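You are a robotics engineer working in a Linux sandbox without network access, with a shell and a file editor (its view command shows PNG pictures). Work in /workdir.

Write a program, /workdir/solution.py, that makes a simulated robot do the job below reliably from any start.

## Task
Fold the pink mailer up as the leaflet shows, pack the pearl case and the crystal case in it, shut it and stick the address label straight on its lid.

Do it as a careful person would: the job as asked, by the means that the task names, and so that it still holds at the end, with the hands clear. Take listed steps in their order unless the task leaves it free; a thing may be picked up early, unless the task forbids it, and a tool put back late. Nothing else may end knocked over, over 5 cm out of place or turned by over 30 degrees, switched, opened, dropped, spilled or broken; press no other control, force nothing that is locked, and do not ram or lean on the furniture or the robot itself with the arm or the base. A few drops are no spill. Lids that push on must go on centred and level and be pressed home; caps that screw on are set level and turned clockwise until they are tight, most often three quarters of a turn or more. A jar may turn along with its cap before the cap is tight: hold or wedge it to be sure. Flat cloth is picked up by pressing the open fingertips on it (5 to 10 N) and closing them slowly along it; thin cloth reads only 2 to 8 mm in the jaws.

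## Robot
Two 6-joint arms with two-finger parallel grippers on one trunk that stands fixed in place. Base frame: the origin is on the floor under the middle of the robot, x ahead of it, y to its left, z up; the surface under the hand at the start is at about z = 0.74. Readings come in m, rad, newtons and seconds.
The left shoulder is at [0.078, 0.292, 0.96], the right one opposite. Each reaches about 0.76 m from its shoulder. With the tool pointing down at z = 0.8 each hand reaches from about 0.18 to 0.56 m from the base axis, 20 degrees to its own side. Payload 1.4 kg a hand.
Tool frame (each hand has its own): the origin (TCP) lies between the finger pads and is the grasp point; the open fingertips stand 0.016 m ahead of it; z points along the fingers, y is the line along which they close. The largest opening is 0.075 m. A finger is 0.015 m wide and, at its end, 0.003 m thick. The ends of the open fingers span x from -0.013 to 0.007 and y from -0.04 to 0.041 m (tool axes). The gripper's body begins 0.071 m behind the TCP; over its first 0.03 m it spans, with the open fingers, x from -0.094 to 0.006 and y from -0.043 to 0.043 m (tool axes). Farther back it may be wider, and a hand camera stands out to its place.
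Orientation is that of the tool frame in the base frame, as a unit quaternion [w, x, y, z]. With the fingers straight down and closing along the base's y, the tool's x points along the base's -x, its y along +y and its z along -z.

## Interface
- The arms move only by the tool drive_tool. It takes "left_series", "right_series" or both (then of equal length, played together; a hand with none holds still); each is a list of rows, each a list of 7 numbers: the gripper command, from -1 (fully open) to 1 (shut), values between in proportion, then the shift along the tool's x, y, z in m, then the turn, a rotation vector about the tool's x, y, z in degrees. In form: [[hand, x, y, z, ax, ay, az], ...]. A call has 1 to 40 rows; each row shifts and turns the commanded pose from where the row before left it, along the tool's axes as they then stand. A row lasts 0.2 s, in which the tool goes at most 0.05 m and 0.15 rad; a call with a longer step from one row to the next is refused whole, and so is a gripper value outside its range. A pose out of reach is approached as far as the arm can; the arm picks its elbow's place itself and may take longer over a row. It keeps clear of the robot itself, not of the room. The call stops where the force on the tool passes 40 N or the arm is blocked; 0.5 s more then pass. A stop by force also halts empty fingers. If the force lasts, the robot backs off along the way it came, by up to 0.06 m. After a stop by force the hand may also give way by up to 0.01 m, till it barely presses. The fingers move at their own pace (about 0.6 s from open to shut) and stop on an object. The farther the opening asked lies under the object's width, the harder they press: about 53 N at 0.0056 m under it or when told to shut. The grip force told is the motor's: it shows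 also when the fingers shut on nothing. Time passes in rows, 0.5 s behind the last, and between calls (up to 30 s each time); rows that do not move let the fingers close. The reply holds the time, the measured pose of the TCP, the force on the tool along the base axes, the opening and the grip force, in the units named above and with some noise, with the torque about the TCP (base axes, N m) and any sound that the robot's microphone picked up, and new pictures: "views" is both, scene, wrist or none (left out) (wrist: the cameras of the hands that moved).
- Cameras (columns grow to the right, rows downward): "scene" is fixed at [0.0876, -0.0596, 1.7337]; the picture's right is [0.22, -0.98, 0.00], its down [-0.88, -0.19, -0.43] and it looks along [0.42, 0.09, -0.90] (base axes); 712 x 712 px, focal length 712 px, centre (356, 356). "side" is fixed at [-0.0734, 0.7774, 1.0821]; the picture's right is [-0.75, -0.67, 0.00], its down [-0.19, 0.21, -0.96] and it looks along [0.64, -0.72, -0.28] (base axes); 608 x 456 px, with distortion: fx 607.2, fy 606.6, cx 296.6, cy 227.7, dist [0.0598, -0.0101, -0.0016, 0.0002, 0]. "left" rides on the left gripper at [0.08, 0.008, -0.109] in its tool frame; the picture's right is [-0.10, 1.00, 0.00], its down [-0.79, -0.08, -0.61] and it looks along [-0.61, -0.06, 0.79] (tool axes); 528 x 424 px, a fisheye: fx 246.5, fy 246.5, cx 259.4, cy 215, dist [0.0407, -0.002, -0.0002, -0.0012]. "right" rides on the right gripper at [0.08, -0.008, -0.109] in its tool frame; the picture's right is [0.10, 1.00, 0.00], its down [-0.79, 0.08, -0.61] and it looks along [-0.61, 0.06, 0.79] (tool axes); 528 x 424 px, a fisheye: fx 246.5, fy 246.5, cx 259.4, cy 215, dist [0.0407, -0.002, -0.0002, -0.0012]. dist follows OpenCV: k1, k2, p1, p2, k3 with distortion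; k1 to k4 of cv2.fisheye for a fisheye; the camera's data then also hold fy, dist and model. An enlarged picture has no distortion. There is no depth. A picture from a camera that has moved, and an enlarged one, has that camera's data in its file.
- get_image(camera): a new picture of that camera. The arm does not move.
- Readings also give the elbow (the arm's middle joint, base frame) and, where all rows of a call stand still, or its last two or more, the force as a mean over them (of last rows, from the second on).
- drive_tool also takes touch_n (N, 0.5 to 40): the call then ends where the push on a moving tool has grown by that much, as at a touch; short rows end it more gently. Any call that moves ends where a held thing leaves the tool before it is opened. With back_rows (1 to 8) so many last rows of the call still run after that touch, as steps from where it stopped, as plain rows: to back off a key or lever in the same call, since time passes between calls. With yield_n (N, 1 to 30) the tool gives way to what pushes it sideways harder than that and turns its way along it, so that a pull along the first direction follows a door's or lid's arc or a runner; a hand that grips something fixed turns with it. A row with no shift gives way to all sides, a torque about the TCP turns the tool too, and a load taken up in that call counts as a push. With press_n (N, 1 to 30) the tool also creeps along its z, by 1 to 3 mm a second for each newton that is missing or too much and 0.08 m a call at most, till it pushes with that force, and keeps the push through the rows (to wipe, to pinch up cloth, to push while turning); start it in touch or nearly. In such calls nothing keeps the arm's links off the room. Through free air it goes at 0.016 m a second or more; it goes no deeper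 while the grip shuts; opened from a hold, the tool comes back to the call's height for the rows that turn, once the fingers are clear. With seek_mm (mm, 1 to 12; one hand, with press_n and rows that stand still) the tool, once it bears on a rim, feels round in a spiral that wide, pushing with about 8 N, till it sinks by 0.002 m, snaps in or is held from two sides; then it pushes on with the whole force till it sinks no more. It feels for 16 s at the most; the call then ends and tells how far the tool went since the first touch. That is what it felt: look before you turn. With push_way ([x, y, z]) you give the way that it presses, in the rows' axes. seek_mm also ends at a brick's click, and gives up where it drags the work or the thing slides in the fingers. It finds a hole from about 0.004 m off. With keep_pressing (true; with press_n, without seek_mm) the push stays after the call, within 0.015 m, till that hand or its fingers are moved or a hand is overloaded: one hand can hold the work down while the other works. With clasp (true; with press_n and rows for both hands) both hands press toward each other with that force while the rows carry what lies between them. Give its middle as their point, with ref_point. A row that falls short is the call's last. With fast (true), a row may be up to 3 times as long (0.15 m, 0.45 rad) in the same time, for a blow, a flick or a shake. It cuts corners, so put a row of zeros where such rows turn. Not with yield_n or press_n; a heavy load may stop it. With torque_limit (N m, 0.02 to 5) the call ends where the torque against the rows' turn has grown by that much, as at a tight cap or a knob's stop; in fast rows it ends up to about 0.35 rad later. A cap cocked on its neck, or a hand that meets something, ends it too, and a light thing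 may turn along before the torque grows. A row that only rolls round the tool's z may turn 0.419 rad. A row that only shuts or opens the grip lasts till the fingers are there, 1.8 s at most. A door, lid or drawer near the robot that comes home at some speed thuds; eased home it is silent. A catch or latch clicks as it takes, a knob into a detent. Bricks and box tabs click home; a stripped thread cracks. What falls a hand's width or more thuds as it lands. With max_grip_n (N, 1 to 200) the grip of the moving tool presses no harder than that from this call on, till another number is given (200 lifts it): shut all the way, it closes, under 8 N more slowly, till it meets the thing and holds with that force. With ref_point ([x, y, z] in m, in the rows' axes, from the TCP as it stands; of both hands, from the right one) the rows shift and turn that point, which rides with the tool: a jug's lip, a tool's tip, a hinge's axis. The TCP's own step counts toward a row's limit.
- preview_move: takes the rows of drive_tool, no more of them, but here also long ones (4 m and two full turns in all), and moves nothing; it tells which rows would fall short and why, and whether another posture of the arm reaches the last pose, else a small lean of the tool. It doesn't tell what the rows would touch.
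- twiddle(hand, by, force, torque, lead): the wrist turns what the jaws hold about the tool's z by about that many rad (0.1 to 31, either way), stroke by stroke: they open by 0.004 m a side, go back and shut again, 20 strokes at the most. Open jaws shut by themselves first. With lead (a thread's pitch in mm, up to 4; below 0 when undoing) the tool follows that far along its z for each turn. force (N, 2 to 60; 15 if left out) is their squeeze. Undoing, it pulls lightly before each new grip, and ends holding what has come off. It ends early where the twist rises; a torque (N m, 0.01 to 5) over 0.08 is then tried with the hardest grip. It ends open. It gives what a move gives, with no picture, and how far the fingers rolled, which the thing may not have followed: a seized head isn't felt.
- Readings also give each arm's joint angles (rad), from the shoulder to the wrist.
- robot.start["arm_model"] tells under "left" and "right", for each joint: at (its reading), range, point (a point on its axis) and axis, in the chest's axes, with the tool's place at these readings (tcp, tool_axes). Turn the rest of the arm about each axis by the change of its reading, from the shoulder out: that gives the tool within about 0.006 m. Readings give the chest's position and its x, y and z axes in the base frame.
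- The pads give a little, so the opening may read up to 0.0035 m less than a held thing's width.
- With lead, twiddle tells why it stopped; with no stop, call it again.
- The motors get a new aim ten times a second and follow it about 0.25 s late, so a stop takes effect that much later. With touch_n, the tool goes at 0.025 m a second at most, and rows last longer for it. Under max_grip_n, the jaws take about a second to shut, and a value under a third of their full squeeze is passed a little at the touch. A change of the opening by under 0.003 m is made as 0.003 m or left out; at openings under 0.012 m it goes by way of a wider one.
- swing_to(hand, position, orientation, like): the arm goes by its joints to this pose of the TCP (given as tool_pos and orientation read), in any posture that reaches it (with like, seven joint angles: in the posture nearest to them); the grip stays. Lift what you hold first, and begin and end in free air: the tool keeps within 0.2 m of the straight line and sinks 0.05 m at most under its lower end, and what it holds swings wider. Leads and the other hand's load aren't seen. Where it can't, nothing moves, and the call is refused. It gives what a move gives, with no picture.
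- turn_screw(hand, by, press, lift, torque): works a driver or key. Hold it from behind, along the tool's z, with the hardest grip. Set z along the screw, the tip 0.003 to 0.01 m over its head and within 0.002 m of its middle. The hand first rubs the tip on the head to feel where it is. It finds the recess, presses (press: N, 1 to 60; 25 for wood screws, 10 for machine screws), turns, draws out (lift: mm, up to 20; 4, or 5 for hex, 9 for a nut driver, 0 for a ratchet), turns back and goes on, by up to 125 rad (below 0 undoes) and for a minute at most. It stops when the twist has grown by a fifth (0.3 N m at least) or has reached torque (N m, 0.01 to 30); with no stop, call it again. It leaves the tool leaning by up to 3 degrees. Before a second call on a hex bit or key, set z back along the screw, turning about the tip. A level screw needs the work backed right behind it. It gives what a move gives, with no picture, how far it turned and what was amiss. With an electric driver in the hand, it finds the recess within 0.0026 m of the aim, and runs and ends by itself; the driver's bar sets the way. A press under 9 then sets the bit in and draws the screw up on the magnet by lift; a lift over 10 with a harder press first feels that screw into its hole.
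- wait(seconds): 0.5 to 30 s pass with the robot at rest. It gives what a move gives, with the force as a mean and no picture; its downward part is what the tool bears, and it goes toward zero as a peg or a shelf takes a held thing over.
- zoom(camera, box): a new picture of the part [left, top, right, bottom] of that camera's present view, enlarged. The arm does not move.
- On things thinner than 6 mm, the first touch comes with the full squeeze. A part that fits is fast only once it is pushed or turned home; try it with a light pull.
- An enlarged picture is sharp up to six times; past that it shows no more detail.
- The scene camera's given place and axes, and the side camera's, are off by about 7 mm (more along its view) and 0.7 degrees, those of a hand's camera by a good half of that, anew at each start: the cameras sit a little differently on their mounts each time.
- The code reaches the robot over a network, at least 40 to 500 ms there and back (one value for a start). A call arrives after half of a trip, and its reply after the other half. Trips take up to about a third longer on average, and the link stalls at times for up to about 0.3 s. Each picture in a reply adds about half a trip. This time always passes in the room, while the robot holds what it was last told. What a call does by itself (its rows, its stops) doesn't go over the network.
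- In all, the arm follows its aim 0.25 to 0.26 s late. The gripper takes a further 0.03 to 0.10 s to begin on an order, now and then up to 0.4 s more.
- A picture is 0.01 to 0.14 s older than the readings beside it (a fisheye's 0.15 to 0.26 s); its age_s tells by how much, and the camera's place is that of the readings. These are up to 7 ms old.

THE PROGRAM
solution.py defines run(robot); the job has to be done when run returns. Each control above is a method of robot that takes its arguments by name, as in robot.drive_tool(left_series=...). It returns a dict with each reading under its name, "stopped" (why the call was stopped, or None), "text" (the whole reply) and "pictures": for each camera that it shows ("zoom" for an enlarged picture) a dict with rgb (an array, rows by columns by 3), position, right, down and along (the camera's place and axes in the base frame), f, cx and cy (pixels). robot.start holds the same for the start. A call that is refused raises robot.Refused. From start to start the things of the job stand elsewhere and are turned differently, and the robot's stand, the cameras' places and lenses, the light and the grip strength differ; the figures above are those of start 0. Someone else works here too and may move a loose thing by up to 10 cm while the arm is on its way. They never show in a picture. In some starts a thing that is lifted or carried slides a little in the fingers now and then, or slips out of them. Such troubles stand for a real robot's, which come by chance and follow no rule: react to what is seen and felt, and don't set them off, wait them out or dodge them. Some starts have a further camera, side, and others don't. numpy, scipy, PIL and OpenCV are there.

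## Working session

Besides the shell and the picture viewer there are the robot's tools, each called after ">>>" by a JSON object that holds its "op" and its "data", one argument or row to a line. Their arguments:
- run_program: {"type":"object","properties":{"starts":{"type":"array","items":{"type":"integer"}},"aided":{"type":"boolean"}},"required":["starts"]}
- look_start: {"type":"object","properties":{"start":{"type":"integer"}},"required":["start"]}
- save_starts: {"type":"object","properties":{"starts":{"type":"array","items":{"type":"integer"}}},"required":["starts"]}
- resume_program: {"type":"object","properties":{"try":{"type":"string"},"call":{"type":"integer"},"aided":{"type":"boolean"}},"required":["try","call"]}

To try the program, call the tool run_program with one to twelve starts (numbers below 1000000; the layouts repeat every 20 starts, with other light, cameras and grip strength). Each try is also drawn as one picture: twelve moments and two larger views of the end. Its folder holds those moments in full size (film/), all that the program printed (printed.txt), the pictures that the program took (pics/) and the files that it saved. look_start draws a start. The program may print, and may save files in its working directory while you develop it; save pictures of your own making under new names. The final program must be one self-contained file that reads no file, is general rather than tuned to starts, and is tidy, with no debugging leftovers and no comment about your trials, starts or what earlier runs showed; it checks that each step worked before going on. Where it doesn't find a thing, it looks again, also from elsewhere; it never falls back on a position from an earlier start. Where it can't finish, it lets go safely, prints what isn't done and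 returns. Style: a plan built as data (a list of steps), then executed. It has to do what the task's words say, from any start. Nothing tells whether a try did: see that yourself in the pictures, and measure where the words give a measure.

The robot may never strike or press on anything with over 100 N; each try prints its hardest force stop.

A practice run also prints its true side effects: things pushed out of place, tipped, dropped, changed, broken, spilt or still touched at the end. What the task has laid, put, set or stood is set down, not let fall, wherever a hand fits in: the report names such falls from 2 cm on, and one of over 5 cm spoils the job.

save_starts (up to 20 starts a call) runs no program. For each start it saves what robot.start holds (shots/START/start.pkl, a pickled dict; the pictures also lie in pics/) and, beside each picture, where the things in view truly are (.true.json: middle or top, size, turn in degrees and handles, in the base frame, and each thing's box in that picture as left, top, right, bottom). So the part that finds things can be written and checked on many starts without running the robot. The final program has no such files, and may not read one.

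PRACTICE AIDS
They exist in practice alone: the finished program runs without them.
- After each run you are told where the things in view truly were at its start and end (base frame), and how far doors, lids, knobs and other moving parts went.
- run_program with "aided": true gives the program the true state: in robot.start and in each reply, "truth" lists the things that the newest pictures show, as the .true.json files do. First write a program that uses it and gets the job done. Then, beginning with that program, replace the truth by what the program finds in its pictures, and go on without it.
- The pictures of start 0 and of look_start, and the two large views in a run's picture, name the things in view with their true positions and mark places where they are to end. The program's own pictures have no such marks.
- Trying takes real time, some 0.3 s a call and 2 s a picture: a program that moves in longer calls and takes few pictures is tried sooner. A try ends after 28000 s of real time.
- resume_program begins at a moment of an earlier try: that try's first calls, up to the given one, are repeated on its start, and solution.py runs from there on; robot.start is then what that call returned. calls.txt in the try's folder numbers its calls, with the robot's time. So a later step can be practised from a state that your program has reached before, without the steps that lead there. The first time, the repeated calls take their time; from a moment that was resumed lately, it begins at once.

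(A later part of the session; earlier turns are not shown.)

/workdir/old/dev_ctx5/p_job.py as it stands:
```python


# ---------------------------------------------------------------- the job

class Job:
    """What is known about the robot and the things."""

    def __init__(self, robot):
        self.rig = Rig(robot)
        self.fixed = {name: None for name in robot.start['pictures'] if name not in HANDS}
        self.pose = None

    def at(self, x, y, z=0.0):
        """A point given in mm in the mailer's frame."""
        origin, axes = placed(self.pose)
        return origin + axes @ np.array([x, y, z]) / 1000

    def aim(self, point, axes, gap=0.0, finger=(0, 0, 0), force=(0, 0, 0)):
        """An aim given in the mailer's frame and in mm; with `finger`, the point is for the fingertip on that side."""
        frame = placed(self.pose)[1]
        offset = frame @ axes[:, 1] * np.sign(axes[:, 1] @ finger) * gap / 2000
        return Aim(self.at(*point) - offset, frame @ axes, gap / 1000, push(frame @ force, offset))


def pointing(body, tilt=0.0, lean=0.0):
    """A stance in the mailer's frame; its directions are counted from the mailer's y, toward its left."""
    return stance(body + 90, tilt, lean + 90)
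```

```bash
cd /workdir/dev; cat p_job.py
```

```text
# ---------------------------------------------------------------- carrying moves out

AMPLE = 0.014       # more room than this is no better, m
STATIONS = np.array([(x, y, yaw) for x in np.arange(0.27, 0.45, 0.01) for y in np.arange(-0.14, 0.15, 0.02)
                     for yaw in range(-138, -47, 6)])
SPOTS = np.array([(x, y, 0) for x in np.arange(0.25, 0.66, 0.025) for y in np.arange(-0.55, 0.56, 0.025)])
AROUND = np.mgrid[-0.27:0.271:0.005, -0.27:0.271:0.005].reshape(2, -1).T
BEARINGS = [(0, 0, 0), (60, 0, 0), (-70, 0, 0), (0, 20, 180), (0, 15, 90), (-70, 15, 0)]    # body, tilt and lean of a left hand that slides things
FOLLOWING = 0.62    # the share of the fingertips' way that a thing under them follows
POSTS = [(0.35, 0.25, 0), (0.30, 0.42, 70), (0.42, 0.19, 0), (0.30, 0.17, -50)]    # where the left hand looks round from: x, y, body
DETOURS = [(0, 0, 0), (0, 0, 0.05), (0, 0.08, 0.05), (0, 0, 0.11), (0, 0.1, 0.11), (0.06, 0.1, 0.05), (0, 0.18, 0.06)]


def rehearse(moves, before=()):
    """The fingertip poses that moves lead each hand through, thinned out: tips, axes and gaps."""
    last, kept = dict(before), {}
    for move in moves:
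        for i, one in enumerate(move.aims, 1):
            one = last[move.hand] = completed(one, last.get(move.hand, one))
            poses = kept.setdefault(move.hand, [])
            least = 0.002 if i == len(move.aims) else 0.01
            if all(np.linalg.norm(one.tip - p.tip) + 0.1 * np.linalg.norm(one.axes - p.axes) + abs(one.gap - p.gap) > least for p in poses):
                poses.append(one)
    return {hand: [np.array(column) for column in list(zip(*poses))[:3]] for hand, poses in kept.items()}


def moved(one, pose):
    """An aim of a thing's own frame in the base frame."""
    origin, axes = placed(pose)
    changes = {'tip': lambda v: origin + axes @ v, 'axes': lambda v: axes @ v, 'push': lambda v: np.r_[axes @ v[:3], axes @ v[3:]]}
    return one._replace(**{key: change(getattr(one, key)) for key, change in changes.items() if getattr(one, key) is not None})


class Job:
    """What is known about the things, and the means to move among them."""

    def __init__(self, robot):
        self.rig = Rig(robot)
        self.poses = {}
        self.angles = dict.fromkeys(list(PANELS)[1:], 0.0)
        self.packed = set()
        self.room = None
        self.busy = {}      # the hands that touch something, with their last aims in that thing's frame
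        self.carried = {}   # what each hand carries
        self.pinch = None

    def fingertip(self, hand):
        """Where a hand is in the mailer's frame."""
        origin, axes = placed(self.poses['mailer'])
        return axes.T @ (self.rig.where(hand)[0] - origin)

    def blocks(self, but=None):
        """The cases that lie on the table."""
        return {name: Block(self.poses[name], size) for name, size in CASES.items()
                if name not in (but, *self.packed, *self.carried.values())}

    def card(self):
        return cKDTree(in_room(self.poses['mailer'], card_points(self.angles)))

    def lookout(self, hand):
        return Aim(np.array([0.35, np.clip(self.poses['mailer'][1], -0.1, 0.1) + SIGN[hand] * 0.25, 0.94]), DOWN,
                   0.0 if hand in self.carried else OPENING)

    def leeway(self, hand, tips, axes, gaps, blocks=(), card=None):
        """By how much (m) each of these poses of a hand is within reach and clear of everything."""
        arm = self.rig.arms[hand]
        postures = arm.read_at(tips, axes)
        balls = hull(tips, axes, gaps)
        clear = np.fmin(self.room.clearance(balls), from_blocks(BEAM[:1], hull(*arm.pose(postures), gaps))) - 0.005
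        clear = np.minimum(clear, from_blocks(blocks, balls))
        if card:
            clear = np.minimum(clear, card.query(balls, distance_upper_bound=0.08)[0])
        ends = balls[..., FINGERTIPS, :]
        footing = np.where(ends[..., 2] < TABLE + 0.008, on_map(self.room.top, ends) - 0.006, 1.0)
        return np.min([(clear - BALLS).min(-1), footing.min(-1), 0.25 * (arm.margin(postures) - 0.04)], 0)

    def slack(self, aims, poses, blocks=(), card=None):
        """The least leeway of rehearsed aims, for each pose of the thing that they are meant for."""
        turns = placed(poses)[1][:, None]
        return np.min([self.leeway(hand, in_room(poses, tips), turns @ axes, gaps, blocks, card).min(1)
                       for hand, (tips, axes, gaps) in aims.items()], 0)

    def perform(self, moves, thing='mailer'):
        for verb, hand, aims, options in (move for move in moves if move.verb != 'spare'):
            for one in aims:
                self.busy[hand] = completed(one, self.busy.get(hand, one))
            arguments = [hand, [moved(one, self.poses[thing]) for one in aims]] if hand else []
            getattr(self, verb)(*arguments, **options)

    def swing(self, hand, goal, rest=0):
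        """Take the freest of a few ways to the goal."""
        rig, card, blocks = self.rig, self.card(), self.blocks().values()
        self.busy.pop(hand, None)
        rig.correct(hand, -rig.arms[hand].shift)
        tips, axes = rig.arms[hand].arc(rig.aim[hand][:2], goal[:2], 0.04)
        if np.isnan(tips).any():
            raise Trouble(f'a pose lies out of the {hand} arm\'s reach')
        bump = np.clip(2 * np.sin(np.linspace(0, np.pi, len(tips) + 1)[1:, None]), 0, 1)
        ways = [tips + bump * detour * [1, SIGN[hand], 1] for detour in DETOURS]
        gaps, other = np.full(len(tips), goal.gap), rig.aim[OTHER[hand]]

        def cost(way):
            room = np.minimum(self.leeway(hand, way, axes, gaps, blocks, card), apart(rig.arms, {hand: (way, axes, gaps), OTHER[hand]: other[:3]}))
            return np.sum(np.clip(AMPLE - room, 0, None) ** 2) + 2e-4 * np.abs(way - tips).max()

        way = [Aim(tip, turned, goal.gap, FREE) for tip, turned in zip(min(ways, key=cost), axes)]
        rig.travel({hand: way[(len(way) - 1) % 2::2]}, rest=rest, carrying=hand in self.carried)

    def approach(self, hand, aims, by):
        self.swing(hand, aims[0], rest=2)
        if by:
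            self.glance(hand, by)

    def play(self, ways, **options):
        stop = self.rig.play(ways, carrying=bool(self.carried.keys() & ways.keys()), **options)
        if stop:
            raise Trouble(f'a hand was stopped: {stop}')

    def go(self, hand, aims, settle=False, **options):
        self.play({hand: aims}, **options)
        if settle:
            self.rig.settle(hand)

    def leave(self, hand, aims, **options):
        self.carried.pop(hand, None)
        if aims:
            self.go(hand, aims, **options)
        self.swing(hand, self.lookout(hand), rest=2)

    def hold(self, seconds):
        self.rig.note(self.rig.robot.wait(seconds=seconds))

    def holds(self, hand, width):
        return abs(self.rig.gap(hand) + 0.002 - width) < 0.005

    def held(self, hand, _, name, width):
        if not self.holds(hand, width):
            raise Trouble(f'the {name} is not in the fingers')
        self.carried[hand] = name

    def recover(self):
        """Let go of whatever the hands touch, and draw them back."""
        for hand in sorted(self.busy, key=lambda hand: self.rig.gap(hand), reverse=True):
            self.carried.pop(hand, None)
            now = self.rig.aim[hand]
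            gap = min(max(self.rig.gap(hand), now.gap) + 0.012, OPENING)
            clear = now.tip + 0.045 * UP - 0.035 * now.axes[:, 2]
            self.rig.play({hand: [Aim(push=FREE), Aim(gap=gap, rows=3), Aim(clear)]}, step=0.015, max_grip_n=200)
            self.leave(hand, [])

    # ------------------------------------------------------------ looking

    def glance(self, hand, name):
        """Check from close by that a thing is still in its place, and learn how far the hand is off there."""
        view, pose, tip = self.rig.see(hand), self.poses[name], self.rig.aim[hand].tip
        if name == 'mailer':
            edges, kind = card_edges([view], np.r_[pose, [self.angles[crease] for crease in CREASES]]), OF_CARD
        elif name == 'label':
            edges, kind = label_edges([view], pose, FEEDER[2]), OF_LABEL
        else:
            edges, kind = block_edges([view], pose, CASES[name]), OF_BLOCK
        shift, share = seeming_shift(view, edges[0], kind, tip)
        log_glance(self, hand, name, view, shift, share)
        if share < 0.35 or np.linalg.norm(shift) > 0.008:
            raise Trouble(f'the {name} is not where it was')
        self.rig.correct(hand, -shift)

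    def close_views(self):
        """What the free hands' cameras and the fixed ones show of the mailer."""
        free = [hand for hand in HANDS if hand not in self.busy]
        for hand in free:
            if np.linalg.norm(self.rig.aim[hand].tip - self.lookout(hand).tip) > 0.05:
                self.swing(hand, self.lookout(hand), rest=2)
        points = in_room(self.poses['mailer'], card_points(self.angles, True))
        return [view for view in [self.rig.see(hand) for hand in free] + [self.rig.see(name, points, 20) for name in self.rig.fixed] if view]

    def look_round(self):
        """More and more views of the whole table, from one post after another."""
        free, views = [hand for hand in HANDS if hand not in self.busy], []
        for x, y, body in POSTS:
            posts = {hand: self.lookout(hand)._replace(tip=np.array([x, SIGN[hand] * y, 0.98]), axes=stance(SIGN[hand] * body, 10, 180)) for hand in free}
            self.rig.travel({hand: self.rig.direct(hand, post) for hand, post in posts.items()}, rest=2)
            views += [self.rig.see(name) for name in (*free, *self.rig.fixed)]
            yield views

    def look(self, bent=None):
        """Find the mailer anew; `bent` tells which creases should have changed, and to what."""
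        bent, before, pose = bent or {}, dict(self.angles), self.poses['mailer']
        raised = [name for name in CREASES if name in bent or abs(before[name]) > 4]
        self.angles.update(bent)
        for views in chain([self.close_views()], self.look_round()):
            fits = [find_card(views[-6:], pose, self.angles, bent)]
            if fits[0][2] < 0.68:
                fits += [find_card(views[-6:], start, before, raised) for start in (pose, pink_middle(views, pose, before))]
            found, angles, share = max(fits, key=lambda fit: fit[2])
            log_look(self, views[-6:], bent, found, angles, share)
            if share > 0.58:
                self.poses['mailer'], self.angles = found, angles
                return views
        raise Trouble('the mailer is not to be seen')

    def locate(self, *names, least=1):
        """Find cases or the label anew, from at least so many posts."""
        missing = set(names)
        for count, views in enumerate(self.look_round(), 1):
            for name in sorted(missing) if count >= least else ():
                pose, share = find_label(views) if name == 'label' else find_case(views, name)
                log_locate(self, views, name, pose, share)
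                if share > (0.7 if count < len(POSTS) else 0.5):
                    self.poses[name] = pose
                    missing.remove(name)
            if not missing:
                return views
        raise Trouble(f'the {missing.pop()} is not to be seen')

    # ------------------------------------------------------------ making room for a step

    def lying(self, poses, blocks=()):
        """By how much the mailer, folded as it is, would keep clear of things and on the table at these poses."""
        points = card_points(self.angles)
        points = in_room(poses, points[np.unique((points / 0.02).round(), axis=0, return_index=True)[1]])
        base = in_room(poses, card_points({}, True)[:4])
        clear = np.minimum(self.room.clearance(points), from_blocks(blocks, points))
        return np.minimum(clear.min(-1) - 0.002, on_map(self.room.top, base).min(-1) + 0.015)

    def rating(self, aims, poses, blocks=()):
        rating = self.lying(poses, blocks)
        fit = rating > min(-0.005, np.median(rating))
        if fit.any():
            rating[fit] = np.minimum(rating[fit], self.slack(aims, poses[fit], blocks))
        return np.where(fit, np.minimum(rating, AMPLE), -1.0)

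    def route(self, goal):
        """Poses that lead the mailer to the goal, bulging as far as it takes to pass things by."""
        start, middle = self.poses['mailer'], np.array([[0, 0.043, 0]])
        spin = wrap(goal[2] - start[2])
        ends = in_room(np.array([start, goal]), middle)[:, 0]
        t = np.linspace(0, 1, int(max(abs(spin) / 5, np.linalg.norm(ends[1] - ends[0]) / 0.012)) + 3)[:, None]
        turned = start * UP + t * spin * UP
        straight = turned + ends[0] + t * (ends[1] - ends[0]) - in_room(turned, middle)[:, 0]
        bulges = np.array([(x, y, 0) for x in np.arange(-0.08, 0.09, 0.02) for y in np.arange(-0.08, 0.09, 0.02)])
        routes = straight + np.sin(np.pi * t) * bulges[:, None]
        cost = (np.clip(0.01 - self.lying(routes), 0, None) ** 2).mean(1) + 2e-4 * np.linalg.norm(bulges, axis=1)
        return routes[cost.argmin()]

    def make_room(self, moves):
        """Shift the mailer, and any case that is in the way, till the moves can be made."""
        aims = rehearse(moves, self.busy)
        for _ in range(16):
            here, blocks = self.poses['mailer'], self.blocks()
            if self.rating(aims, here[None], blocks.values())[0] >= 0:
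                return
            poses = np.vstack([STATIONS, here])
            rating = self.rating(aims, poses, blocks.values())
            if not self.busy and rating.max() < 0.6 * AMPLE:
                rating = np.maximum(rating, self.rating(aims, poses) - 0.4 * AMPLE)
            far = np.abs(np.c_[poses[:, :2] - here[:2], poses[:, 1], wrap(poses[:, 2] + 90)]) @ [0.02, 0.02, 0.03, 0.0002]
            goal = poses[np.argmax(rating - far)]
            log('  room', here.round(3), '->', goal.round(3), f'rating {rating[np.argmax(rating - far)] * 1000:.0f}')
            if self.rating(aims, goal[None])[0] < 0:
                break
            route = self.route(goal)
            swept = np.vstack([in_room(route, card_points(self.angles)).reshape(-1, 3)] + [
                hull(in_room(goal, tips), placed(goal)[1] @ axes, gaps).reshape(-1, 3) for tips, axes, gaps in aims.values()])
            crowding = [name for name, block in blocks.items() if from_blocks([block], swept).min() < 0.012]
            if crowding and not self.busy:
                self.stow(crowding, swept)
            else:
                self.shift(route)
            self.look()
        raise Trouble('there is no room to work on the mailer')

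    def shift(self, route):
        """Take the mailer along the route, or along its first part: by its front wall if that stands free."""
        if self.busy:
            return self.tow(route)
        reach = {hand: np.cumprod(self.slack(rehearse(take_front(self, hand)), route) > 0).sum() for hand in HANDS}
        hand, shut = max(reach, key=reach.get), self.angles['lid'] > 45
        if shut or self.angles['front'] < 70 or reach[hand] < 3:
            return self.drag('mailer', route, card_points(self.angles) + CARD / 2 * UP, 0.0545 if shut else CARD)
        self.perform(take_front(self, hand))
        self.tow(route[:reach[hand]])
        self.perform(release_front(self, hand))

    def tow(self, route):
        """Lead the mailer along the route with the hand that holds it."""
        (hand, grip), = self.busy.items()
        self.go(hand, [moved(grip._replace(push=FREE), pose) for pose in route] + [moved(grip, route[-1])], step=0.008, rest=2)
        self.poses['mailer'] = route[-1]

    def strokes(self, name, route, points, height):
        """For each hand, ways to bear on a thing's level top while it goes along the route: (steps that work, tips, axes)."""
        top = cKDTree(points[np.abs(points[:, 2] - height) < 0.003, :2])
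        off = cKDTree(AROUND[top.query(AROUND)[0] > 0.007])
        raised = cKDTree(np.vstack([points[points[:, 2] > height + 0.004], UP]))
        spots = top.data[np.unique((top.data / 0.025).round(), axis=0, return_index=True)[1]]
        way = [np.c_[spots, np.full(len(spots), height)]]
        for a, b in zip(route, route[1:]):
            way.append(way[-1] + (in_room(b, way[-1]) - in_room(a, way[-1])) @ placed(b)[1] * (1 / FOLLOWING - 1))
        tips, (origins, turns) = in_room(route, way), placed(route)
        gone = np.linalg.norm(tips - tips[0], axis=-1)
        footing = np.minimum(off.query(np.array(way)[..., :2])[0] - 0.014 - 0.1 * gone, 0.12 - gone)
        strokes = {hand: [] for hand in HANDS}
        for hand, (body, tilt, lean) in product(set(HANDS) - set(self.carried), BEARINGS):
            axes = stance(SIGN[hand] * body, tilt, SIGN[hand] * lean)
            ends = tips + 0.005 * np.sin(np.radians(tilt)) * UP
            balls = (hull(ends, axes, 0.014) - origins[:, None, None]) @ turns[:, None]
            rooms = [self.leeway(hand, ends + over * UP, np.broadcast_to(axes, ends.shape + (3,)), 0.014, self.blocks(name).values())
                     for over in (0, 0.07)] + [footing, (raised.query(balls, distance_upper_bound=0.06)[0] - BALLS).min(-1) - 0.004]
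            steps = np.cumprod(np.min(rooms, 0) > 0, 0).sum(0)
            strokes[hand] += [(count, ends[:, i], axes) for i, count in enumerate(steps) if count > 2]
        return strokes

    def drag(self, name, route, points, height):
        """Slide a thing along the first part of the route under the fingertips: of both hands if they can, for one cannot turn it."""
        strokes = self.strokes(name, route, points, height)
        teams = [(0.01 * one[0], {hand: one}) for hand in HANDS for one in strokes[hand]]
        teams += [(min(a[0], b[0]) + 25 * min(np.linalg.norm(a[1][0] - b[1][0]), 0.24), {'left': a, 'right': b})
                  for a in strokes['left'] for b in strokes['right'] if a[1][0, 1] > b[1][0, 1] + 0.09]
        for _, team in sorted(teams, key=lambda team: -team[0]):
            count = min(steps for steps, _, _ in team.values())
            poses = {hand: (tips[:count], np.array([axes] * count), 0.014) for hand, (_, tips, axes) in team.items()}
            if len(team) == 1 or apart(self.rig.arms, poses).min() > 0.02:
                break
        else:
            raise Trouble(f'no hand can slide the {name}')
        log('  drag', name, count, 'of', len(route), [(h, t[0].round(2), a[0][:, 0].round(1)) for h, (t, a, _) in poses.items()])

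        def over(hand, i, height, force=0, pull=0, rows=1):
            tips, axes, gap = poses[hand]
            return Aim(tips[i] + height * UP, axes[i], gap, push(pull * unit(tips[i] - tips[i - 1]) - force * UP), rows)

        for hand in team:
            self.swing(hand, over(hand, 0, 0.07))
        self.busy.update(dict.fromkeys(team))
        self.play({h: [over(h, 0, 0.005), over(h, 0, 0, rows=2), over(h, 0, 0, 5.5)] for h in team}, rest=1)
        self.play({h: [over(h, i, 0, 5.5, 3.3) for i in range(1, count)] for h in team}, step=0.012, rest=2)
        self.poses[name] = route[count - 1]
        self.play({h: [over(h, -1, 0, 3), over(h, -1, 0), over(h, -1, 0.07)] for h in team})
        for hand in team:
            self.leave(hand, [])

    # ------------------------------------------------------------ moving the cases

    def ways_to_take(self, name, candidates):
        """Those of the grips by which the case can be taken, each with its leeway."""
        pose, blocks, card = self.poses[name][None], self.blocks(name).values(), self.card()
        rated = [(self.slack(rehearse(take(name, grip, 2)), pose, blocks, card)[0], grip) for grip in candidates]
        return [(min(room, AMPLE), grip) for room, grip in rated if room > 0]

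    def carry(self, name, grip, goal, floor=0):
        """Take a case to the goal, or back to where it was if it cannot be set down there."""
        start = self.poses[name]
        try:
            self.perform(take(name, grip), name)
            self.poses[name] = goal
            self.perform(put(name, grip, floor), name)
        except Trouble:
            if grip.hand in self.carried and self.holds(grip.hand, grip.width / 1000):
                self.poses[name] = start
                self.play({grip.hand: [Aim(np.r_[self.rig.aim[grip.hand].tip[:2], TABLE + CARRY / 1000], push=FREE)]})
                self.perform(put(name, grip), name)
            self.carried.clear()
            raise

    def stow(self, names, swept):
        """Set one of these cases down well away from the swept points, where it will be easy to pack."""
        self.locate(*names)
        away = cKDTree(swept[swept[:, 2] < TABLE + 0.06, :2]).query(SPOTS[:, :2])[0]
        for name in names:
            blocks, free = self.blocks(name).values(), self.bare(name)
            merit = np.minimum(away, 0.14) - 0.15 * np.linalg.norm(SPOTS[:, :2] - self.poses[name][:2], axis=1)
            spots = SPOTS[np.argsort(-np.where((free > 0.055) & (away > 0.055), merit, -1))[:30]]
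            goals = (spots[:, None] + np.arange(0, 180, 20)[:, None] * UP).reshape(-1, 3)
            handy = np.max([self.slack(rehearse(take(name, grip)), goals, blocks) for grip in grips(name, [PACKING_LEAN])], 0)
            for _, grip in sorted(self.ways_to_take(name, grips(name, (20, 35, 5, 50, -15), True)), key=lambda way: -way[0]):
                both = np.concatenate([goals, goals + 180 * UP])
                room = np.minimum(self.slack(rehearse(put(name, grip)), both, blocks), np.tile(handy, 2))
                if room.max() > 0.005:
                    goal = both[np.argmax(np.minimum(room, AMPLE) - 0.0003 * np.tile(np.arange(len(goals)) // 9, 2))]
                    log('  stow', name, self.poses[name].round(3), grip, goal.round(3))
                    return self.carry(name, grip, goal)
        self.fetch(names[0])

    def bare(self, name):
        """How much bare table there is round each spot, if this case is not counted."""
        places = SPOTS + TABLE * UP
        return np.min([on_map(self.room.top, places), self.room.clearance(places), from_blocks(self.blocks(name).values(), places) - 0.02], 0)

    def fetch(self, name):
        """Slide a case that no hand can take to the nearest spot where one can."""
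        start, blocks, card = self.poses[name], self.blocks(name).values(), self.card()
        goals = SPOTS[(self.bare(name) > 0.045) & (card.query(SPOTS + TABLE * UP)[0] > 0.05)] + start * UP
        room = np.max([self.slack(rehearse(take(name, grip, 2)), goals, blocks, card) for grip in grips(name, (35, 5))], 0)
        goal = goals[np.argmax(np.minimum(room, AMPLE) - 0.15 * np.linalg.norm(goals - start, axis=1))]
        length, width, height = CASES[name]
        top = AROUND[(np.abs(AROUND) < [length / 2, width / 2]).all(1)]
        self.drag(name, np.linspace(start, goal, 12), np.c_[top, np.full(len(top), height)], height)


# ---------------------------------------------------------------- the steps; each one checks that it has worked

def measure(job):
    job.poses['mailer'] = calibrate(job.rig)


def survey(job):
    views = job.locate('label', *CASES, least=3)
    job.room = Room(views, job.poses['mailer'], Block(feeder_pose(job.poses['label']), FEEDER))
    job.look()


def bend(job, wanted, moves, *arguments):
    """Make the moves unless the creases are at the wanted angles already: {crease: (least, usual, most)}."""
    def amiss():
        return [name for name, (least, _, most) in wanted.items() if not least <= job.angles[name] <= most]

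    if amiss():
        job.make_room(moves(job, *arguments))
        job.perform(moves(job, *arguments))
        job.look({name: usual for name, (_, usual, _) in wanted.items()})
    for name in amiss():
        raise Trouble(f'the {name} stands at {job.angles[name]:.0f} degrees')


def pack(job, name, place):
    """Take a case and set it down on the tray's floor, `place` mm right of the middle."""
    def in_tray(grip):
        return np.r_[in_room(job.poses['mailer'], [(place / 1000, 0.004, 0)])[0, :2], job.poses['mailer'][2] + 90 - grip.body]

    def ways():
        job.make_room([go('left', *[aim((place, 4, z), pointing(0, PACKING_LEAN, 180), 55) for z in (7, CARRY)])])
        job.locate(name)
        rated = [(min(room, job.slack(rehearse(put(name, grip, 1.6)), in_tray(grip)[None])[0]), grip)
                 for room, grip in job.ways_to_take(name, grips(name, [PACKING_LEAN]))]
        log('  pack', name, rated)
        return [way for way in rated if way[0] > 0]

    for _ in range(3):
        for _, grip in sorted(ways())[-1:]:
            job.carry(name, grip, in_tray(grip), 1.6)
            job.packed.add(name)
            views = job.look()
            log_case(job, views, name, fit_case(views, name, job.poses[name], CARD))
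            return
        job.stow([name], job.card().data)
    raise Trouble(f'no hand can take the {name} to the mailer')


def peel_label(job):
    job.locate('label')
    job.room.feeder = Block(feeder_pose(job.poses['label']), np.subtract(FEEDER, 0.014))     # now the fingers have to come close to it
    for pinch in PINCHES:
        if job.slack(rehearse(peel(pinch)), job.poses['label'][None])[0] > 0 and job.rating(rehearse(stick(pinch)), STATIONS).max() > 0.005:
            log('  pinch', pinch)
            job.pinch = pinch
            job.make_room(stick(pinch))
            return job.perform(peel(pinch), 'label')
    raise Trouble('no hand can reach the label')


def stick_label(job):
    job.perform(stick(job.pinch))
    job.look()


def smooth_label(job):
    job.make_room(smooth('left'))
    job.perform(smooth('left'))
    views = job.look()
    pose = np.r_[in_room(job.poses['mailer'], [np.r_[LABEL_AT, 0] / 1000])[0, :2], job.poses['mailer'][2]]
    log_case(job, views, 'label', fit_label(views, pose, LID_TOP / 1000))


# ---------------------------------------------------------------- the plan

def locked(hand):
    return {f'{hand} outer': (86, 90, 95), f'{hand} top': (80, 90, 100), f'{hand} inner': (80, 90, 100), 'back': (80, 89.4, 95)}


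PLAN = [('measure the arms against the mailer', measure),
        ('look round', survey),
        *[(f'loosen the {h} inner wall', bend, {f'{h} inner': (13, 19, 180)}, flip, h, f'{h} inner', 0, 0, 50) for h in HANDS],
        *[step for h in HANDS for step in (
            (f'lift the {h} back ear', bend, {f'{h} back ear': (6.5, 10, 180)}, flip, h, f'{h} back ear', 72, 0, 33),
            (f'fold the {h} back ear', bend, {f'{h} back ear': (88, 98, 125)}, sweep, h, f'{h} back ear', 74, 0, 25, 163,
             (-SIDE[h] * 45, -20), pointing(0, 15, SIDE[h] * 90), 1.2))],
        ('lift the front wall', bend, {'front': (6, 9, 180)}, flip, 'left', 'front', -60, -90, 32),
        ('raise the front wall', bend, {'front': (78, 87, 95)}, sweep, 'left', 'front', -60, -90, 12, 150, (50, 12), pointing(0, 20, -90), 3.5),
        *[(f'fold the {h} front ear', bend, {f'{h} front ear': (86, 98, 135)}, fold_front_ear, h) for h in HANDS[::-1]],
        ('lift the back wall', bend, {'back': (22, 32, 95)}, lift_back),
        ('lock the left side wall', bend, locked('left'), lock_left),
        ('lock the right side wall', bend, locked('right'), lock_right),
        ('pack the crystal case', pack, 'crystal case', 30),
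        ('pack the pearl case', pack, 'pearl case', -30),
        *[(f'fold the {h} wing', bend, {f'{h} wing': (83, 91, 100)}, fold_wing, h) for h in HANDS[::-1]],
        ('fold the tuck flap', bend, {'tuck': (52, 62, 130)}, fold_tuck),
        ('shut the lid', bend, {'lid': (85, 90, 95)}, shut),
        ('peel the label off its feeder', peel_label),
        ('lay the label on the lid', stick_label),
        ('press the label on', smooth_label)]
TRIES = 4


def attempt(job, name, step, *arguments):
    """Carry a step out, afresh after each trouble. Returns whether it is done."""
    for count in range(TRIES):
        try:
            if count and job.room:
                job.look()
            step(job, *arguments)
            return True
        except Trouble as trouble:
            log('  TROUBLE', trouble)
            job.recover()
    return False
```

```bash
cd /workdir/dev; cat n_cases.py y_dev.py; for f in bld dry dryall sm lg; do echo "--- $f"; cat $f; done
```

```text
# ---------------------------------------------------------------- the cases

Grip = namedtuple('Grip', 'hand body lean width')
PACKING_LEAN = 35
CARRY = 85      # height at which a case passes over the tray's walls, mm


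def grips(name, leans, across_length=False):
    """Ways to hold a case by two sides, with the hand leaning along them."""
    length, width, _ = np.array(CASES[name]) * 1000
    bodies = {0: width, 180: width} | ({90: length, -90: length} if across_length and length < 60 else {})
    return [Grip(hand, body, lean, size) for lean in leans for hand in HANDS for body, size in bodies.items()]


def on_case(grip, height, opened=None, force=0, rows=1):
    gap = 0 if opened is None else min(grip.width + opened, 75)
    return aim((0, 0, 5 + height), stance(grip.body, grip.lean, grip.body + 180), gap, force=-force * UP, rows=rows)


def take(name, grip, floor=0):
    yield approach(grip.hand, on_case(grip, floor + 70, 22), name)
    yield go(grip.hand, on_case(grip, floor + 18, 22), rest=1, settle=True)
    yield go(grip.hand, on_case(grip, floor, 22), rest=2)
    yield go(grip.hand, on_case(grip, floor), rest=3, max_grip_n=45)
    yield held(grip.hand, name, grip.width)
    yield go(grip.hand, on_case(grip, floor + 20), on_case(grip, CARRY), step=0.02)


def put(name, grip, floor=0):
    yield approach(grip.hand, on_case(grip, CARRY), 'mailer' if floor else None)
    yield go(grip.hand, on_case(grip, floor + 10), step=0.015, rest=1, settle=True)
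    yield held(grip.hand, name, grip.width)
    yield go(grip.hand, on_case(grip, floor, rows=2), on_case(grip, floor, force=2), rest=2)
    yield leave(grip.hand, on_case(grip, floor), on_case(grip, floor, 9, rows=4), on_case(grip, floor + 20, 9), on_case(grip, 95, 9), step=0.02)


# ---------------------------------------------------------------- the label

Pinch = namedtuple('Pinch', 'hand side tilt roll')      # the side that the gripper's body is on, and how the hand leans
PINCHES = [Pinch(hand, side, tilt, roll) for roll in (0, 20, 40, 60) for tilt in (35, 28, 22) for side in (1, -1) for hand in HANDS]
LID_TOP = 54.5
LABEL_AT = (20, 2.5)    # where the leaflet shows the label's middle on the lid, mm


def pinching(pinch, tilt):
    """The hand's axes with the label running out of the fingers along y and downward."""
    return pointing(pinch.side * 90, tilt, 180) @ turn(Y, pinch.roll)


def on_feeder(pinch, along, height, gap=0, rows=1):
    """An aim for the lower fingertip, from the label's overhanging end."""
    return aim((0, along - 500 * LABEL[1], 1000 * FEEDER[2] + height), pinching(pinch, pinch.tilt), gap, -Y, rows=rows)


def peel(pinch):
    """Scoop up the end that overhangs the feeder, and draw the label off."""
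    def at(*how):
        return on_feeder(pinch, *how)

    def scooping(*stages, **options):
        return go(pinch.hand, *[at(8 + 7 * t, -12 + 14 * t, 30 * (1 - t), 2) for t in stages], step=0.005, rest=2, **options)

    yield approach(pinch.hand, at(-25, 30, 30), 'label')
    yield go(pinch.hand, at(-8, -12, 30), rest=1, settle=True)
    yield go(pinch.hand, at(7.5, -12, 30), step=0.005, rest=2)
    yield scooping(0.15, 0.3, 0.45, 0.6)
    yield scooping(0.8, 1, max_grip_n=30)
    yield held(pinch.hand, 'label', 0)
    yield go(pinch.hand, at(19, 15), at(28, 35), at(35, 60), at(35, 90), step=0.005, rest=1)


def stick(pinch):
    """Lay the label down from its far end on, hold it there with the other hand and slip the fingers out."""
    hand, helper, reach = pinch.hand, OTHER[pinch.hand], 59.5

    def at(angle, gap=0, back=0, height=0, rows=1):
        end = np.array([LABEL_AT[0], LABEL_AT[1] + 33, LID_TOP])
        return aim(end + turn(X, -angle) @ (-reach * Y) - back * Y + height * UP, pinching(pinch, 50), gap, -Y, rows=rows)

    def pin(height, force=0, rows=1):
        axes = pointing(SIDE[helper] * 90, 30, -SIDE[helper] * 90)
        return aim((LABEL_AT[0], LABEL_AT[1] + 14, LID_TOP + height), axes, force=-force * UP, rows=rows)

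    yield approach(hand, at(43, height=45))
    yield go(hand, at(43, height=8), rest=1, settle=True)
    yield go(hand, at(40), step=0.005, rest=2)
    yield go(hand, *[at(a) for a in np.linspace(40, 5, 8)], step=0.005, rest=2)
    yield approach(helper, pin(60))
    yield go(helper, pin(6), rest=1)
    yield go(helper, pin(0), pin(0, 5), step=0.005, rest=2)
    yield go(hand, at(5, 10, rows=3), at(5, 10, 12, 1), at(5, 10, 30, 1), step=0.005, rest=1)
    yield leave(hand, at(5, 10, 45, 10), at(5, 10, 45, 60), step=0.01)
    yield leave(helper, pin(0), pin(60))


def smooth(hand):
    """Press the label on all along."""
    def at(along, height, force=0, rows=1):
        return aim((LABEL_AT[0], LABEL_AT[1] + along, LID_TOP + height), pointing(0), 36, force=-force * UP, rows=rows)

    yield approach(hand, at(30, 60))
    for along in (30, 15, 0, -15, -30):
        yield go(hand, at(along, 8), at(along, 0), at(along, 0, 6, 2), Aim(rows=2), at(along, 0), at(along, 8), step=0.01)
    yield leave(hand, at(-30, 60))

# ================================================================ dev harness
import pickle, os, traceback, sys, base64, zlib, time
np.set_printoptions(precision=4,suppress=True,linewidth=220)
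_LOG=[None]; _P=[None]; DRY=globals().get('DRY'); VERB=[1]
def log(*a):
    if _LOG[0] is None: _LOG[0]=open('log.txt','a')
    print(f'[{_P[0].n if _P[0] else 0}]',*a,file=_LOG[0],flush=True)
def pname(n): return n.replace('pink mailer ','').replace(' wall top',' top').replace(' wall','').replace('lid wing','wing').replace(' flap','').replace('pink ','')
class Proxy:
    def __init__(s,r,n=0): s.r=r; s.n=n; s.start=r.start; s.Refused=r.Refused; s.T={}; s.seen={}; s.eat(r.start)
    def eat(s,rep):
        for t in rep.get('truth',[]): s.T[pname(t['name'])]=t; s.seen[pname(t['name'])]=s.n
    def __getattr__(s,k):
        f=getattr(s.r,k)
        def g(**kw):
            s.n+=1; rep=f(**kw); s.eat(rep)
            extra=[l for l in rep['text'].split('\n') if l and not l.startswith(('left_','right_','time','chest','left joints','right joints','stops so far'))]
            if k=='drive_tool' and (extra or rep['stopped']): log('  !!',str(extra)[:200])
            return rep
        return g
def short(n): return ''.join(w[0] for w in n.split()) if n!='tuck' else 'tk'
def tpose(n): t=_P[0].T[n]; return np.array([*t['centre'][:2],t['yaw']],float)
def tang(since): return {n:t['now'] for n,t in _P[0].T.items() if 'now' in t and _P[0].seen[n]>=since}
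def fa(A): return ' '.join(f'{short(n)}={a:.0f}' for n,a in sorted(A.items()) if abs(a)>1.5)
def both(job,tag=''):
    if 'mailer' not in job.poses: return
    o,a=placed(job.poses['mailer']); m=_P[0].T.get('mailer'); out=[]; f=lambda v,n=0:','.join(f'{x:.{n}f}' for x in v)
    for h in [h for h in job.busy if job.busy[h]]:
        p,R=job.rig.where(h); out.append(f"{h[0].upper()} {f(a.T@(p-o)*1000)} e {f(a.T@(p-job.rig.aim[h].tip)*1000)} F {f(a.T@job.rig.force(h),1)} g{job.rig.gap(h)*1000:.0f}")
    ap=apart(job.rig.arms,{h:job.rig.aim[h][:3] for h in HANDS})
    log('    .',tag,' | '.join(out),f'apart {ap*1000:.0f}' if ap<0.03 else '','|',m and f"box {f(a.T@(np.array(m['centre'])-o)*1000)} {wrap(m['yaw']-job.poses['mailer'][2]):.0f} t{m['tilt']}",fa(tang(_P[0].n-1)))
_go=Job.go
def go_(s,h,aims,**k):
    try: _go(s,h,aims,**k)
    finally: both(s,h[0])
Job.go=go_
_see=Rig.see
def see_(s,name,*a,**k):
    v=_see(s,name,*a,**k)
    if v: v.call=_P[0].n; v.name=name
    return v
Rig.see=see_
def meta(v): return {k:x for k,x in v.__dict__.items() if k in('position','axes','focal','centre','model','dist','size','call','name')}
def record(kind,job,views,**more):
    A=tang(min([v.call for v in views]+[_P[0].n]))
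    pickle.dump(dict(kind=kind,views=[meta(v) for v in views],pose=job.poses['mailer'],angles=dict(job.angles),tangles=A,truth={n:t for n,t in _P[0].T.items() if 'now' not in t},busy=list(job.busy),step=STEP[0],**more),open('looks.pkl','ab')); return A
def terr(n,p,per=360):
    n={'label':'address label'}.get(n,n)
    if n not in _P[0].T or p is None: return '?'
    e=p-tpose(n); return f'{e[0]*1000:.0f},{e[1]*1000:.0f},{wrap(e[2],per):.1f}'
def log_look(s,views,bent,pose,A,q):
    T=record('look',s,views,bent=bent); d=pose-s.poses['mailer']
    log('  look',f'{pose[0]*1000:.0f},{pose[1]*1000:.0f},{pose[2]:.0f} d{d[0]*1000:.0f},{d[1]*1000:.0f},{d[2]:.0f} e{terr("mailer",pose)} q{q:.2f}',' '.join(f"{short(n)}={A[n]:.0f}"+(f"/{T[n]:.0f}" if abs(A[n]-T.get(n,A[n]))>2.5 else '') for n in A if n in bent or abs(A[n]-T.get(n,A[n]))>4 or abs(A[n]-s.angles[n])>6))
def log_glance(s,h,name,view,shift,q):
    record('glance',s,[view],name=name,at=s.poses[name],tip=s.rig.aim[h].tip)
    log('  g'+h[0].upper(),','.join(f'{x:.1f}' for x in placed(s.poses[name])[1].T@shift*1000),f'q{q:.2f}')
def log_locate(s,views,name,pose,q):
    record('locate',s,views,name=name); log('  at',name[:5],f'n{len(views)} e{terr(name,pose,360 if name=="label" else 180)} q{q:.2f}')
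def log_case(s,views,name,fit):
    record('case',s,views,name=name,at=s.poses[name]); o,a=placed(s.poses['mailer']); p=a.T@(placed(fit[0])[0]-o)*1000
    log('  in',name[:5],f'{p[0]:.0f},{p[1]:.0f},{wrap(fit[0][2]-s.poses["mailer"][2],180):.1f} e{terr(name,fit[0],180)} q{fit[1]:.2f}')
def dump(job,i):
    r=job.rig.robot; job.rig.robot=None
    d=job.__dict__|{'pinch':job.pinch and tuple(job.pinch),'busy':{h:tuple(a) for h,a in job.busy.items()},'room':job.room and {k:(tuple(v) if k=='feeder' else (v*1000).clip(-120,120).round().astype(np.int8)) for k,v in job.room.__dict__.items()},'rig':job.rig.__dict__|{'arms':{h:a.__dict__ for h,a in job.rig.arms.items()},'aim':{h:tuple(a) for h,a in job.rig.aim.items()},'lenses':{k:{a:b for a,b in v.__dict__.items() if a!='colours'}|{'rgb':None} for k,v in job.rig.lenses.items()}}}
    pickle.dump((d,i,r.n,r.T),open(f'ck_{i:02d}.pkl','wb')); job.rig.robot=r
def make(cls,d): o=cls.__new__(cls); o.__dict__.update(d); return o
def restore(d,robot):
    job=make(Job,d); job.pinch=job.pinch and Pinch(*job.pinch); job.rig=make(Rig,d['rig']); job.rig.arms={h:make(Arm,a) for h,a in d['rig']['arms'].items()}; job.rig.robot=robot
    job.rig.aim={h:Aim(*a) for h,a in job.rig.aim.items()}; job.busy={h:Aim(*a) for h,a in job.busy.items()}; job.rig.lenses={k:make(View,v) for k,v in job.rig.lenses.items()}
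    job.room=d['room'] and make(Room,{k:(Block(*v) if k=='feeder' else v/1000.) for k,v in d['room'].items()}); return job
STEP=[0]
def run(robot):
    first=0
    if RESUME:
        d,first,n,T=pickle.loads(zlib.decompress(base64.b64decode(RESUME))); _P[0]=robot=Proxy(robot,n); robot.seen=dict.fromkeys(T,0)|robot.seen; robot.T=T|robot.T; job=restore(d,robot)
    else:
        _P[0]=robot=Proxy(robot); job=Job(robot)
    try:
        for i,(name,fn,*args) in enumerate(PLAN):
            if i<first: continue
            if i>=STOP: break
            STEP[0]=i; log('=== step',i,name,f'cpu {time.process_time():.0f}'); ok=attempt(job,name,fn,*args)
            if not ok: log('GIVEN UP'); return
            dump(job,i+1)
        log('END OK')
    except Exception:
        t=traceback.format_exc().split('\n'); log('Traceback',' < '.join(l.strip()[18:].split(', ',1)[-1] for l in t[::-1] if l.startswith('  File'))[:190],t[-2])
--- bld
#!/usr/bin/env python3
"""bld [-r RUN STEP] [-s STOP] extra.py ... : build dev solution from parts ([a-x]_*.py) + extras; prints the resume call"""
import sys,glob,os,pickle,base64,zlib,py_compile,re
os.chdir('/workdir/dev'); a=sys.argv[1:]; res='None'; stop=99
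while a and a[0] in('-r','-s'):
    if a[0]=='-r':
        run=glob.glob('/workdir/runs/'+a[1]+'*')[0]; raw=open(f'{run}/ck_{int(a[2]):02d}.pkl','rb').read(); res=repr(base64.b64encode(zlib.compress(raw)).decode())
        print('resume: try',os.path.basename(run),'call',pickle.loads(raw)[2]); a=a[3:]
    else: stop=int(a[1]); a=a[2:]
parts=[f for f in sorted(glob.glob('[a-s]_*.py'))]
src=''.join(open(f).read() for f in parts+['y_dev.py']+a)+f'\nSTOP={stop}\nRESUME={res}\n'
compile(src,'solution.py','exec'); open('/workdir/solution.py','w').write(src); print('built',len(src))
--- dry
#!/usr/bin/env python3
"""dry [-v] layouts..: run solution.py against a mock robot that tracks perfectly (log in /tmp/dryN/log.txt)"""
import re,sys,os,pickle,copy,json,glob,numpy as np,zlib,base64,time
from scipy.spatial.transform import Rotation as Ro
class M:
    class Refused(Exception): pass
    def __init__(s):
        s.start=dict(S); s.r={k:v for k,v in S.items() if k!='pictures'}; s.width=None
        if G['RESUME']: s.r.update(pickle.loads(zlib.decompress(base64.b64decode(G['RESUME'])))[0]['rig']['reading'])
        else: s.start['truth']=[t for f in glob.glob(f'/workdir/shots/{L}/pics/*.true.json') for t in json.load(open(f))['things']]
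    def rep(s,**k): return dict(s.r,text='',stopped=None,**k)
    def drive_tool(s,**k):
        for h in('left','right'):
            if h+'_series' not in k: continue
            w,x,y,z=s.r[h+'_orientation']; R=Ro.from_quat([x,y,z,w]).as_matrix(); p=np.array(s.r[h+'_tool_pos'])
            assert len(k[h+'_series'])<=40
            for row in k[h+'_series']:
                assert np.linalg.norm(row[1:4])<=0.05 and np.linalg.norm(row[4:])<=8.59,row
                p=p+R@row[1:4]; R=R@Ro.from_rotvec(row[4:],degrees=True).as_matrix()
            x,y,z,w=Ro.from_matrix(R).as_quat(); s.r[h+'_orientation']=[w,x,y,z]; s.r[h+'_tool_pos']=list(p); s.r[h+'_finger_gap']=(1-row[0])*0.0375
        return s.rep(pictures={})
    def get_image(s,camera): return s.rep(pictures={camera:S['pictures'][camera]})
    def zoom(s,camera,box): return s.rep(pictures={'zoom':S['pictures'][camera]})
    def swing_to(s,hand,position,orientation,like=None): s.r[hand+'_orientation']=orientation; s.r[hand+'_tool_pos']=position; return s.rep()
    def wait(s,seconds): return s.rep()
    def preview_move(s,**k): return s.rep()
def survey(job):
    g=type('g',(),G); job.poses['mailer']=g.tpose('mailer'); l=g.tpose('address label'); job.poses['label']=l
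    for n in g.CASES: job.poses[n]=g.tpose(n)
    job.room=g.Room(list(job.rig.lenses.values()),job.poses['mailer'],g.Block(l+0.0428*g.heading(l[2]+90),(0.12,0.118,0.075)))
    for a in job.rig.arms.values(): a.lean=g.rot([0,g.TRUNK_PITCH,0])
    job.rig.travel({h:job.rig.direct(h,job.lookout(h)) for h in g.HANDS})
def look(s,bent=None): s.angles.update(bent or {}); return s.close_views()
src=open('/workdir/solution.py').read()
for L in [int(a) for a in sys.argv[1:] if a!='-v'] or [15]:
    os.makedirs(f'/tmp/dry{L}',exist_ok=True); os.chdir(f'/tmp/dry{L}'); os.system('rm -f ./*')
    G={'__name__':'sol','DRY':True}; exec(compile(src,'solution.py','exec'),G); S=pickle.load(open(f'/workdir/shots/{L}/start.pkl','rb'))
    G['PLAN'][:2]=[('m',lambda j:0),('s',survey)]; G['Job'].holds=lambda *a,**k:1; G['Job'].look=look; G['Job'].locate=lambda s,*a,**k:list(s.look_round()); G['Job'].glance=G['log_case']=G['fit_case']=G['fit_label']=lambda *a,**k:0; t0=time.time()
    G['run'](M()); t=open('log.txt').read(); out=[]
    for l in t.split('\n'):
        w=l.split()
        if '=== step' in l: st=w[3]
        elif '  room ' in l: p=np.array(l.split('->')[1].split('rating')[0].strip(' []').split(),float); out.append(f'{st}:{p[0]*100:.0f},{p[1]*100:.0f},{p[2]:.0f}r{w[-1]}')
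        elif '  drag ' in l and 'case' in l: out.append('F'+w[2][0])
        elif 'TROUBLE' in l: out.append(f'T{st}('+l.split('TROUBLE')[1][:50]+')')
        elif '  pinch' in l: out.append('P'+re.sub('[^-0-9,]|^.*?=','',l).replace(',,',',')+l.split("'")[1][0])
        elif '  stow ' in l: out.append('S'+w[2][0])
    print(L,' '.join(out),f'{time.time()-t0:.0f}s',t[t.index('Traceback'):][:300].strip() if 'Traceback' in t else 'ok')
--- dryall
#!/bin/bash
(./dry 0 1 2 3 4 5 6 7 8 9 > /tmp/a.txt 2>&1 &  ./dry 10 11 12 13 14 15 16 17 18 19 > /tmp/b.txt 2>&1; wait); cat /tmp/a.txt /tmp/b.txt | sed 's/Traceback.*in run//' | cut -c1-260
--- sm
#!/usr/bin/env python3
"""sm RUN.. [-from N]: very short log"""
import sys,glob,re
a=sys.argv[1:]; frm=0
if '-from' in a: frm=int(a[-1]); a=a[:-2]
for r in a:
  for d in sorted(glob.glob(f'/workdir/runs/{r}*')):
    out=[]; st=0; last=''; prev=None
    for l in open(d+'/log.txt'):
        m=re.match(r'\[(\d+)\] +(.*)',l.rstrip())
        if not m: continue
        n,t=m.groups(); o=None
        if t.startswith('=== step'): st=int(t.split()[2]); o=f'#{st}'; 
        elif t.startswith('drag'): o='d' if 'mailer' in t else 'F'
        elif t.startswith('stow'): o='S'+t[5]
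        elif t.startswith('TROUBLE'): o=f'T[{n}:'+t[8:].replace('the ','').replace(' stands at','').replace(' degrees','')[:60]+']'
        elif t.startswith('!!'):
            if 'held thing left' in t and st in(12,13,14,17,18,19,20): continue
            o='click'*t.count('click') if 'heard: click' in t else f'![{n}:'+re.sub(r'[\[\]\']|stopped in |the |; commanded.*','',t[3:])[:60]+']'
            key=re.sub(r'\d','',o)
            if key==prev: continue
        elif t.startswith('look'):
            w=t.split(); q=float(w[4][1:]); dd=[abs(int(x)) for x in w[2][1:].split(',')]
            if q<0.7 or max(dd[:2])>30: o=f'L[{n}:{w[2]} {w[4]}]'
        elif re.match('g[LR] ',t):
            w=t.split(); v=[abs(float(x)) for x in w[1].split(',')]
            if max(v)>4.5 or float(w[2][1:])<0.55: o=f'{w[0]}[{n}:{w[1]} {w[2]}]'
        elif t.startswith(('in ','Traceback','END','GIVEN','pinch','note')): o='{'+t[:230]+'}'
        elif t.startswith('at ') and float(t.split('q')[-1])<0.7: o='{'+t+'}'
        if o and st>=frm: out.append(o); prev=re.sub(r'\d','',o)
    s=' '.join(out); s=re.sub(r'(#\d+ (d )*)+(?=#)',lambda m:'d'*m[0].count('d')+' ' if 'd' in m[0] else '',s)
    print(d.split('/')[-1],s,f'[{n} calls]')
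--- lg
#!/bin/bash
# lg [RUN] : print log of newest (or named) run
d=$( [ -n "$1" ] && ls -d /workdir/runs/$1* | head -1 || ls -dt /workdir/runs/* | head -1); echo $d; cut -c1-${W:-230} $d/log.txt
```

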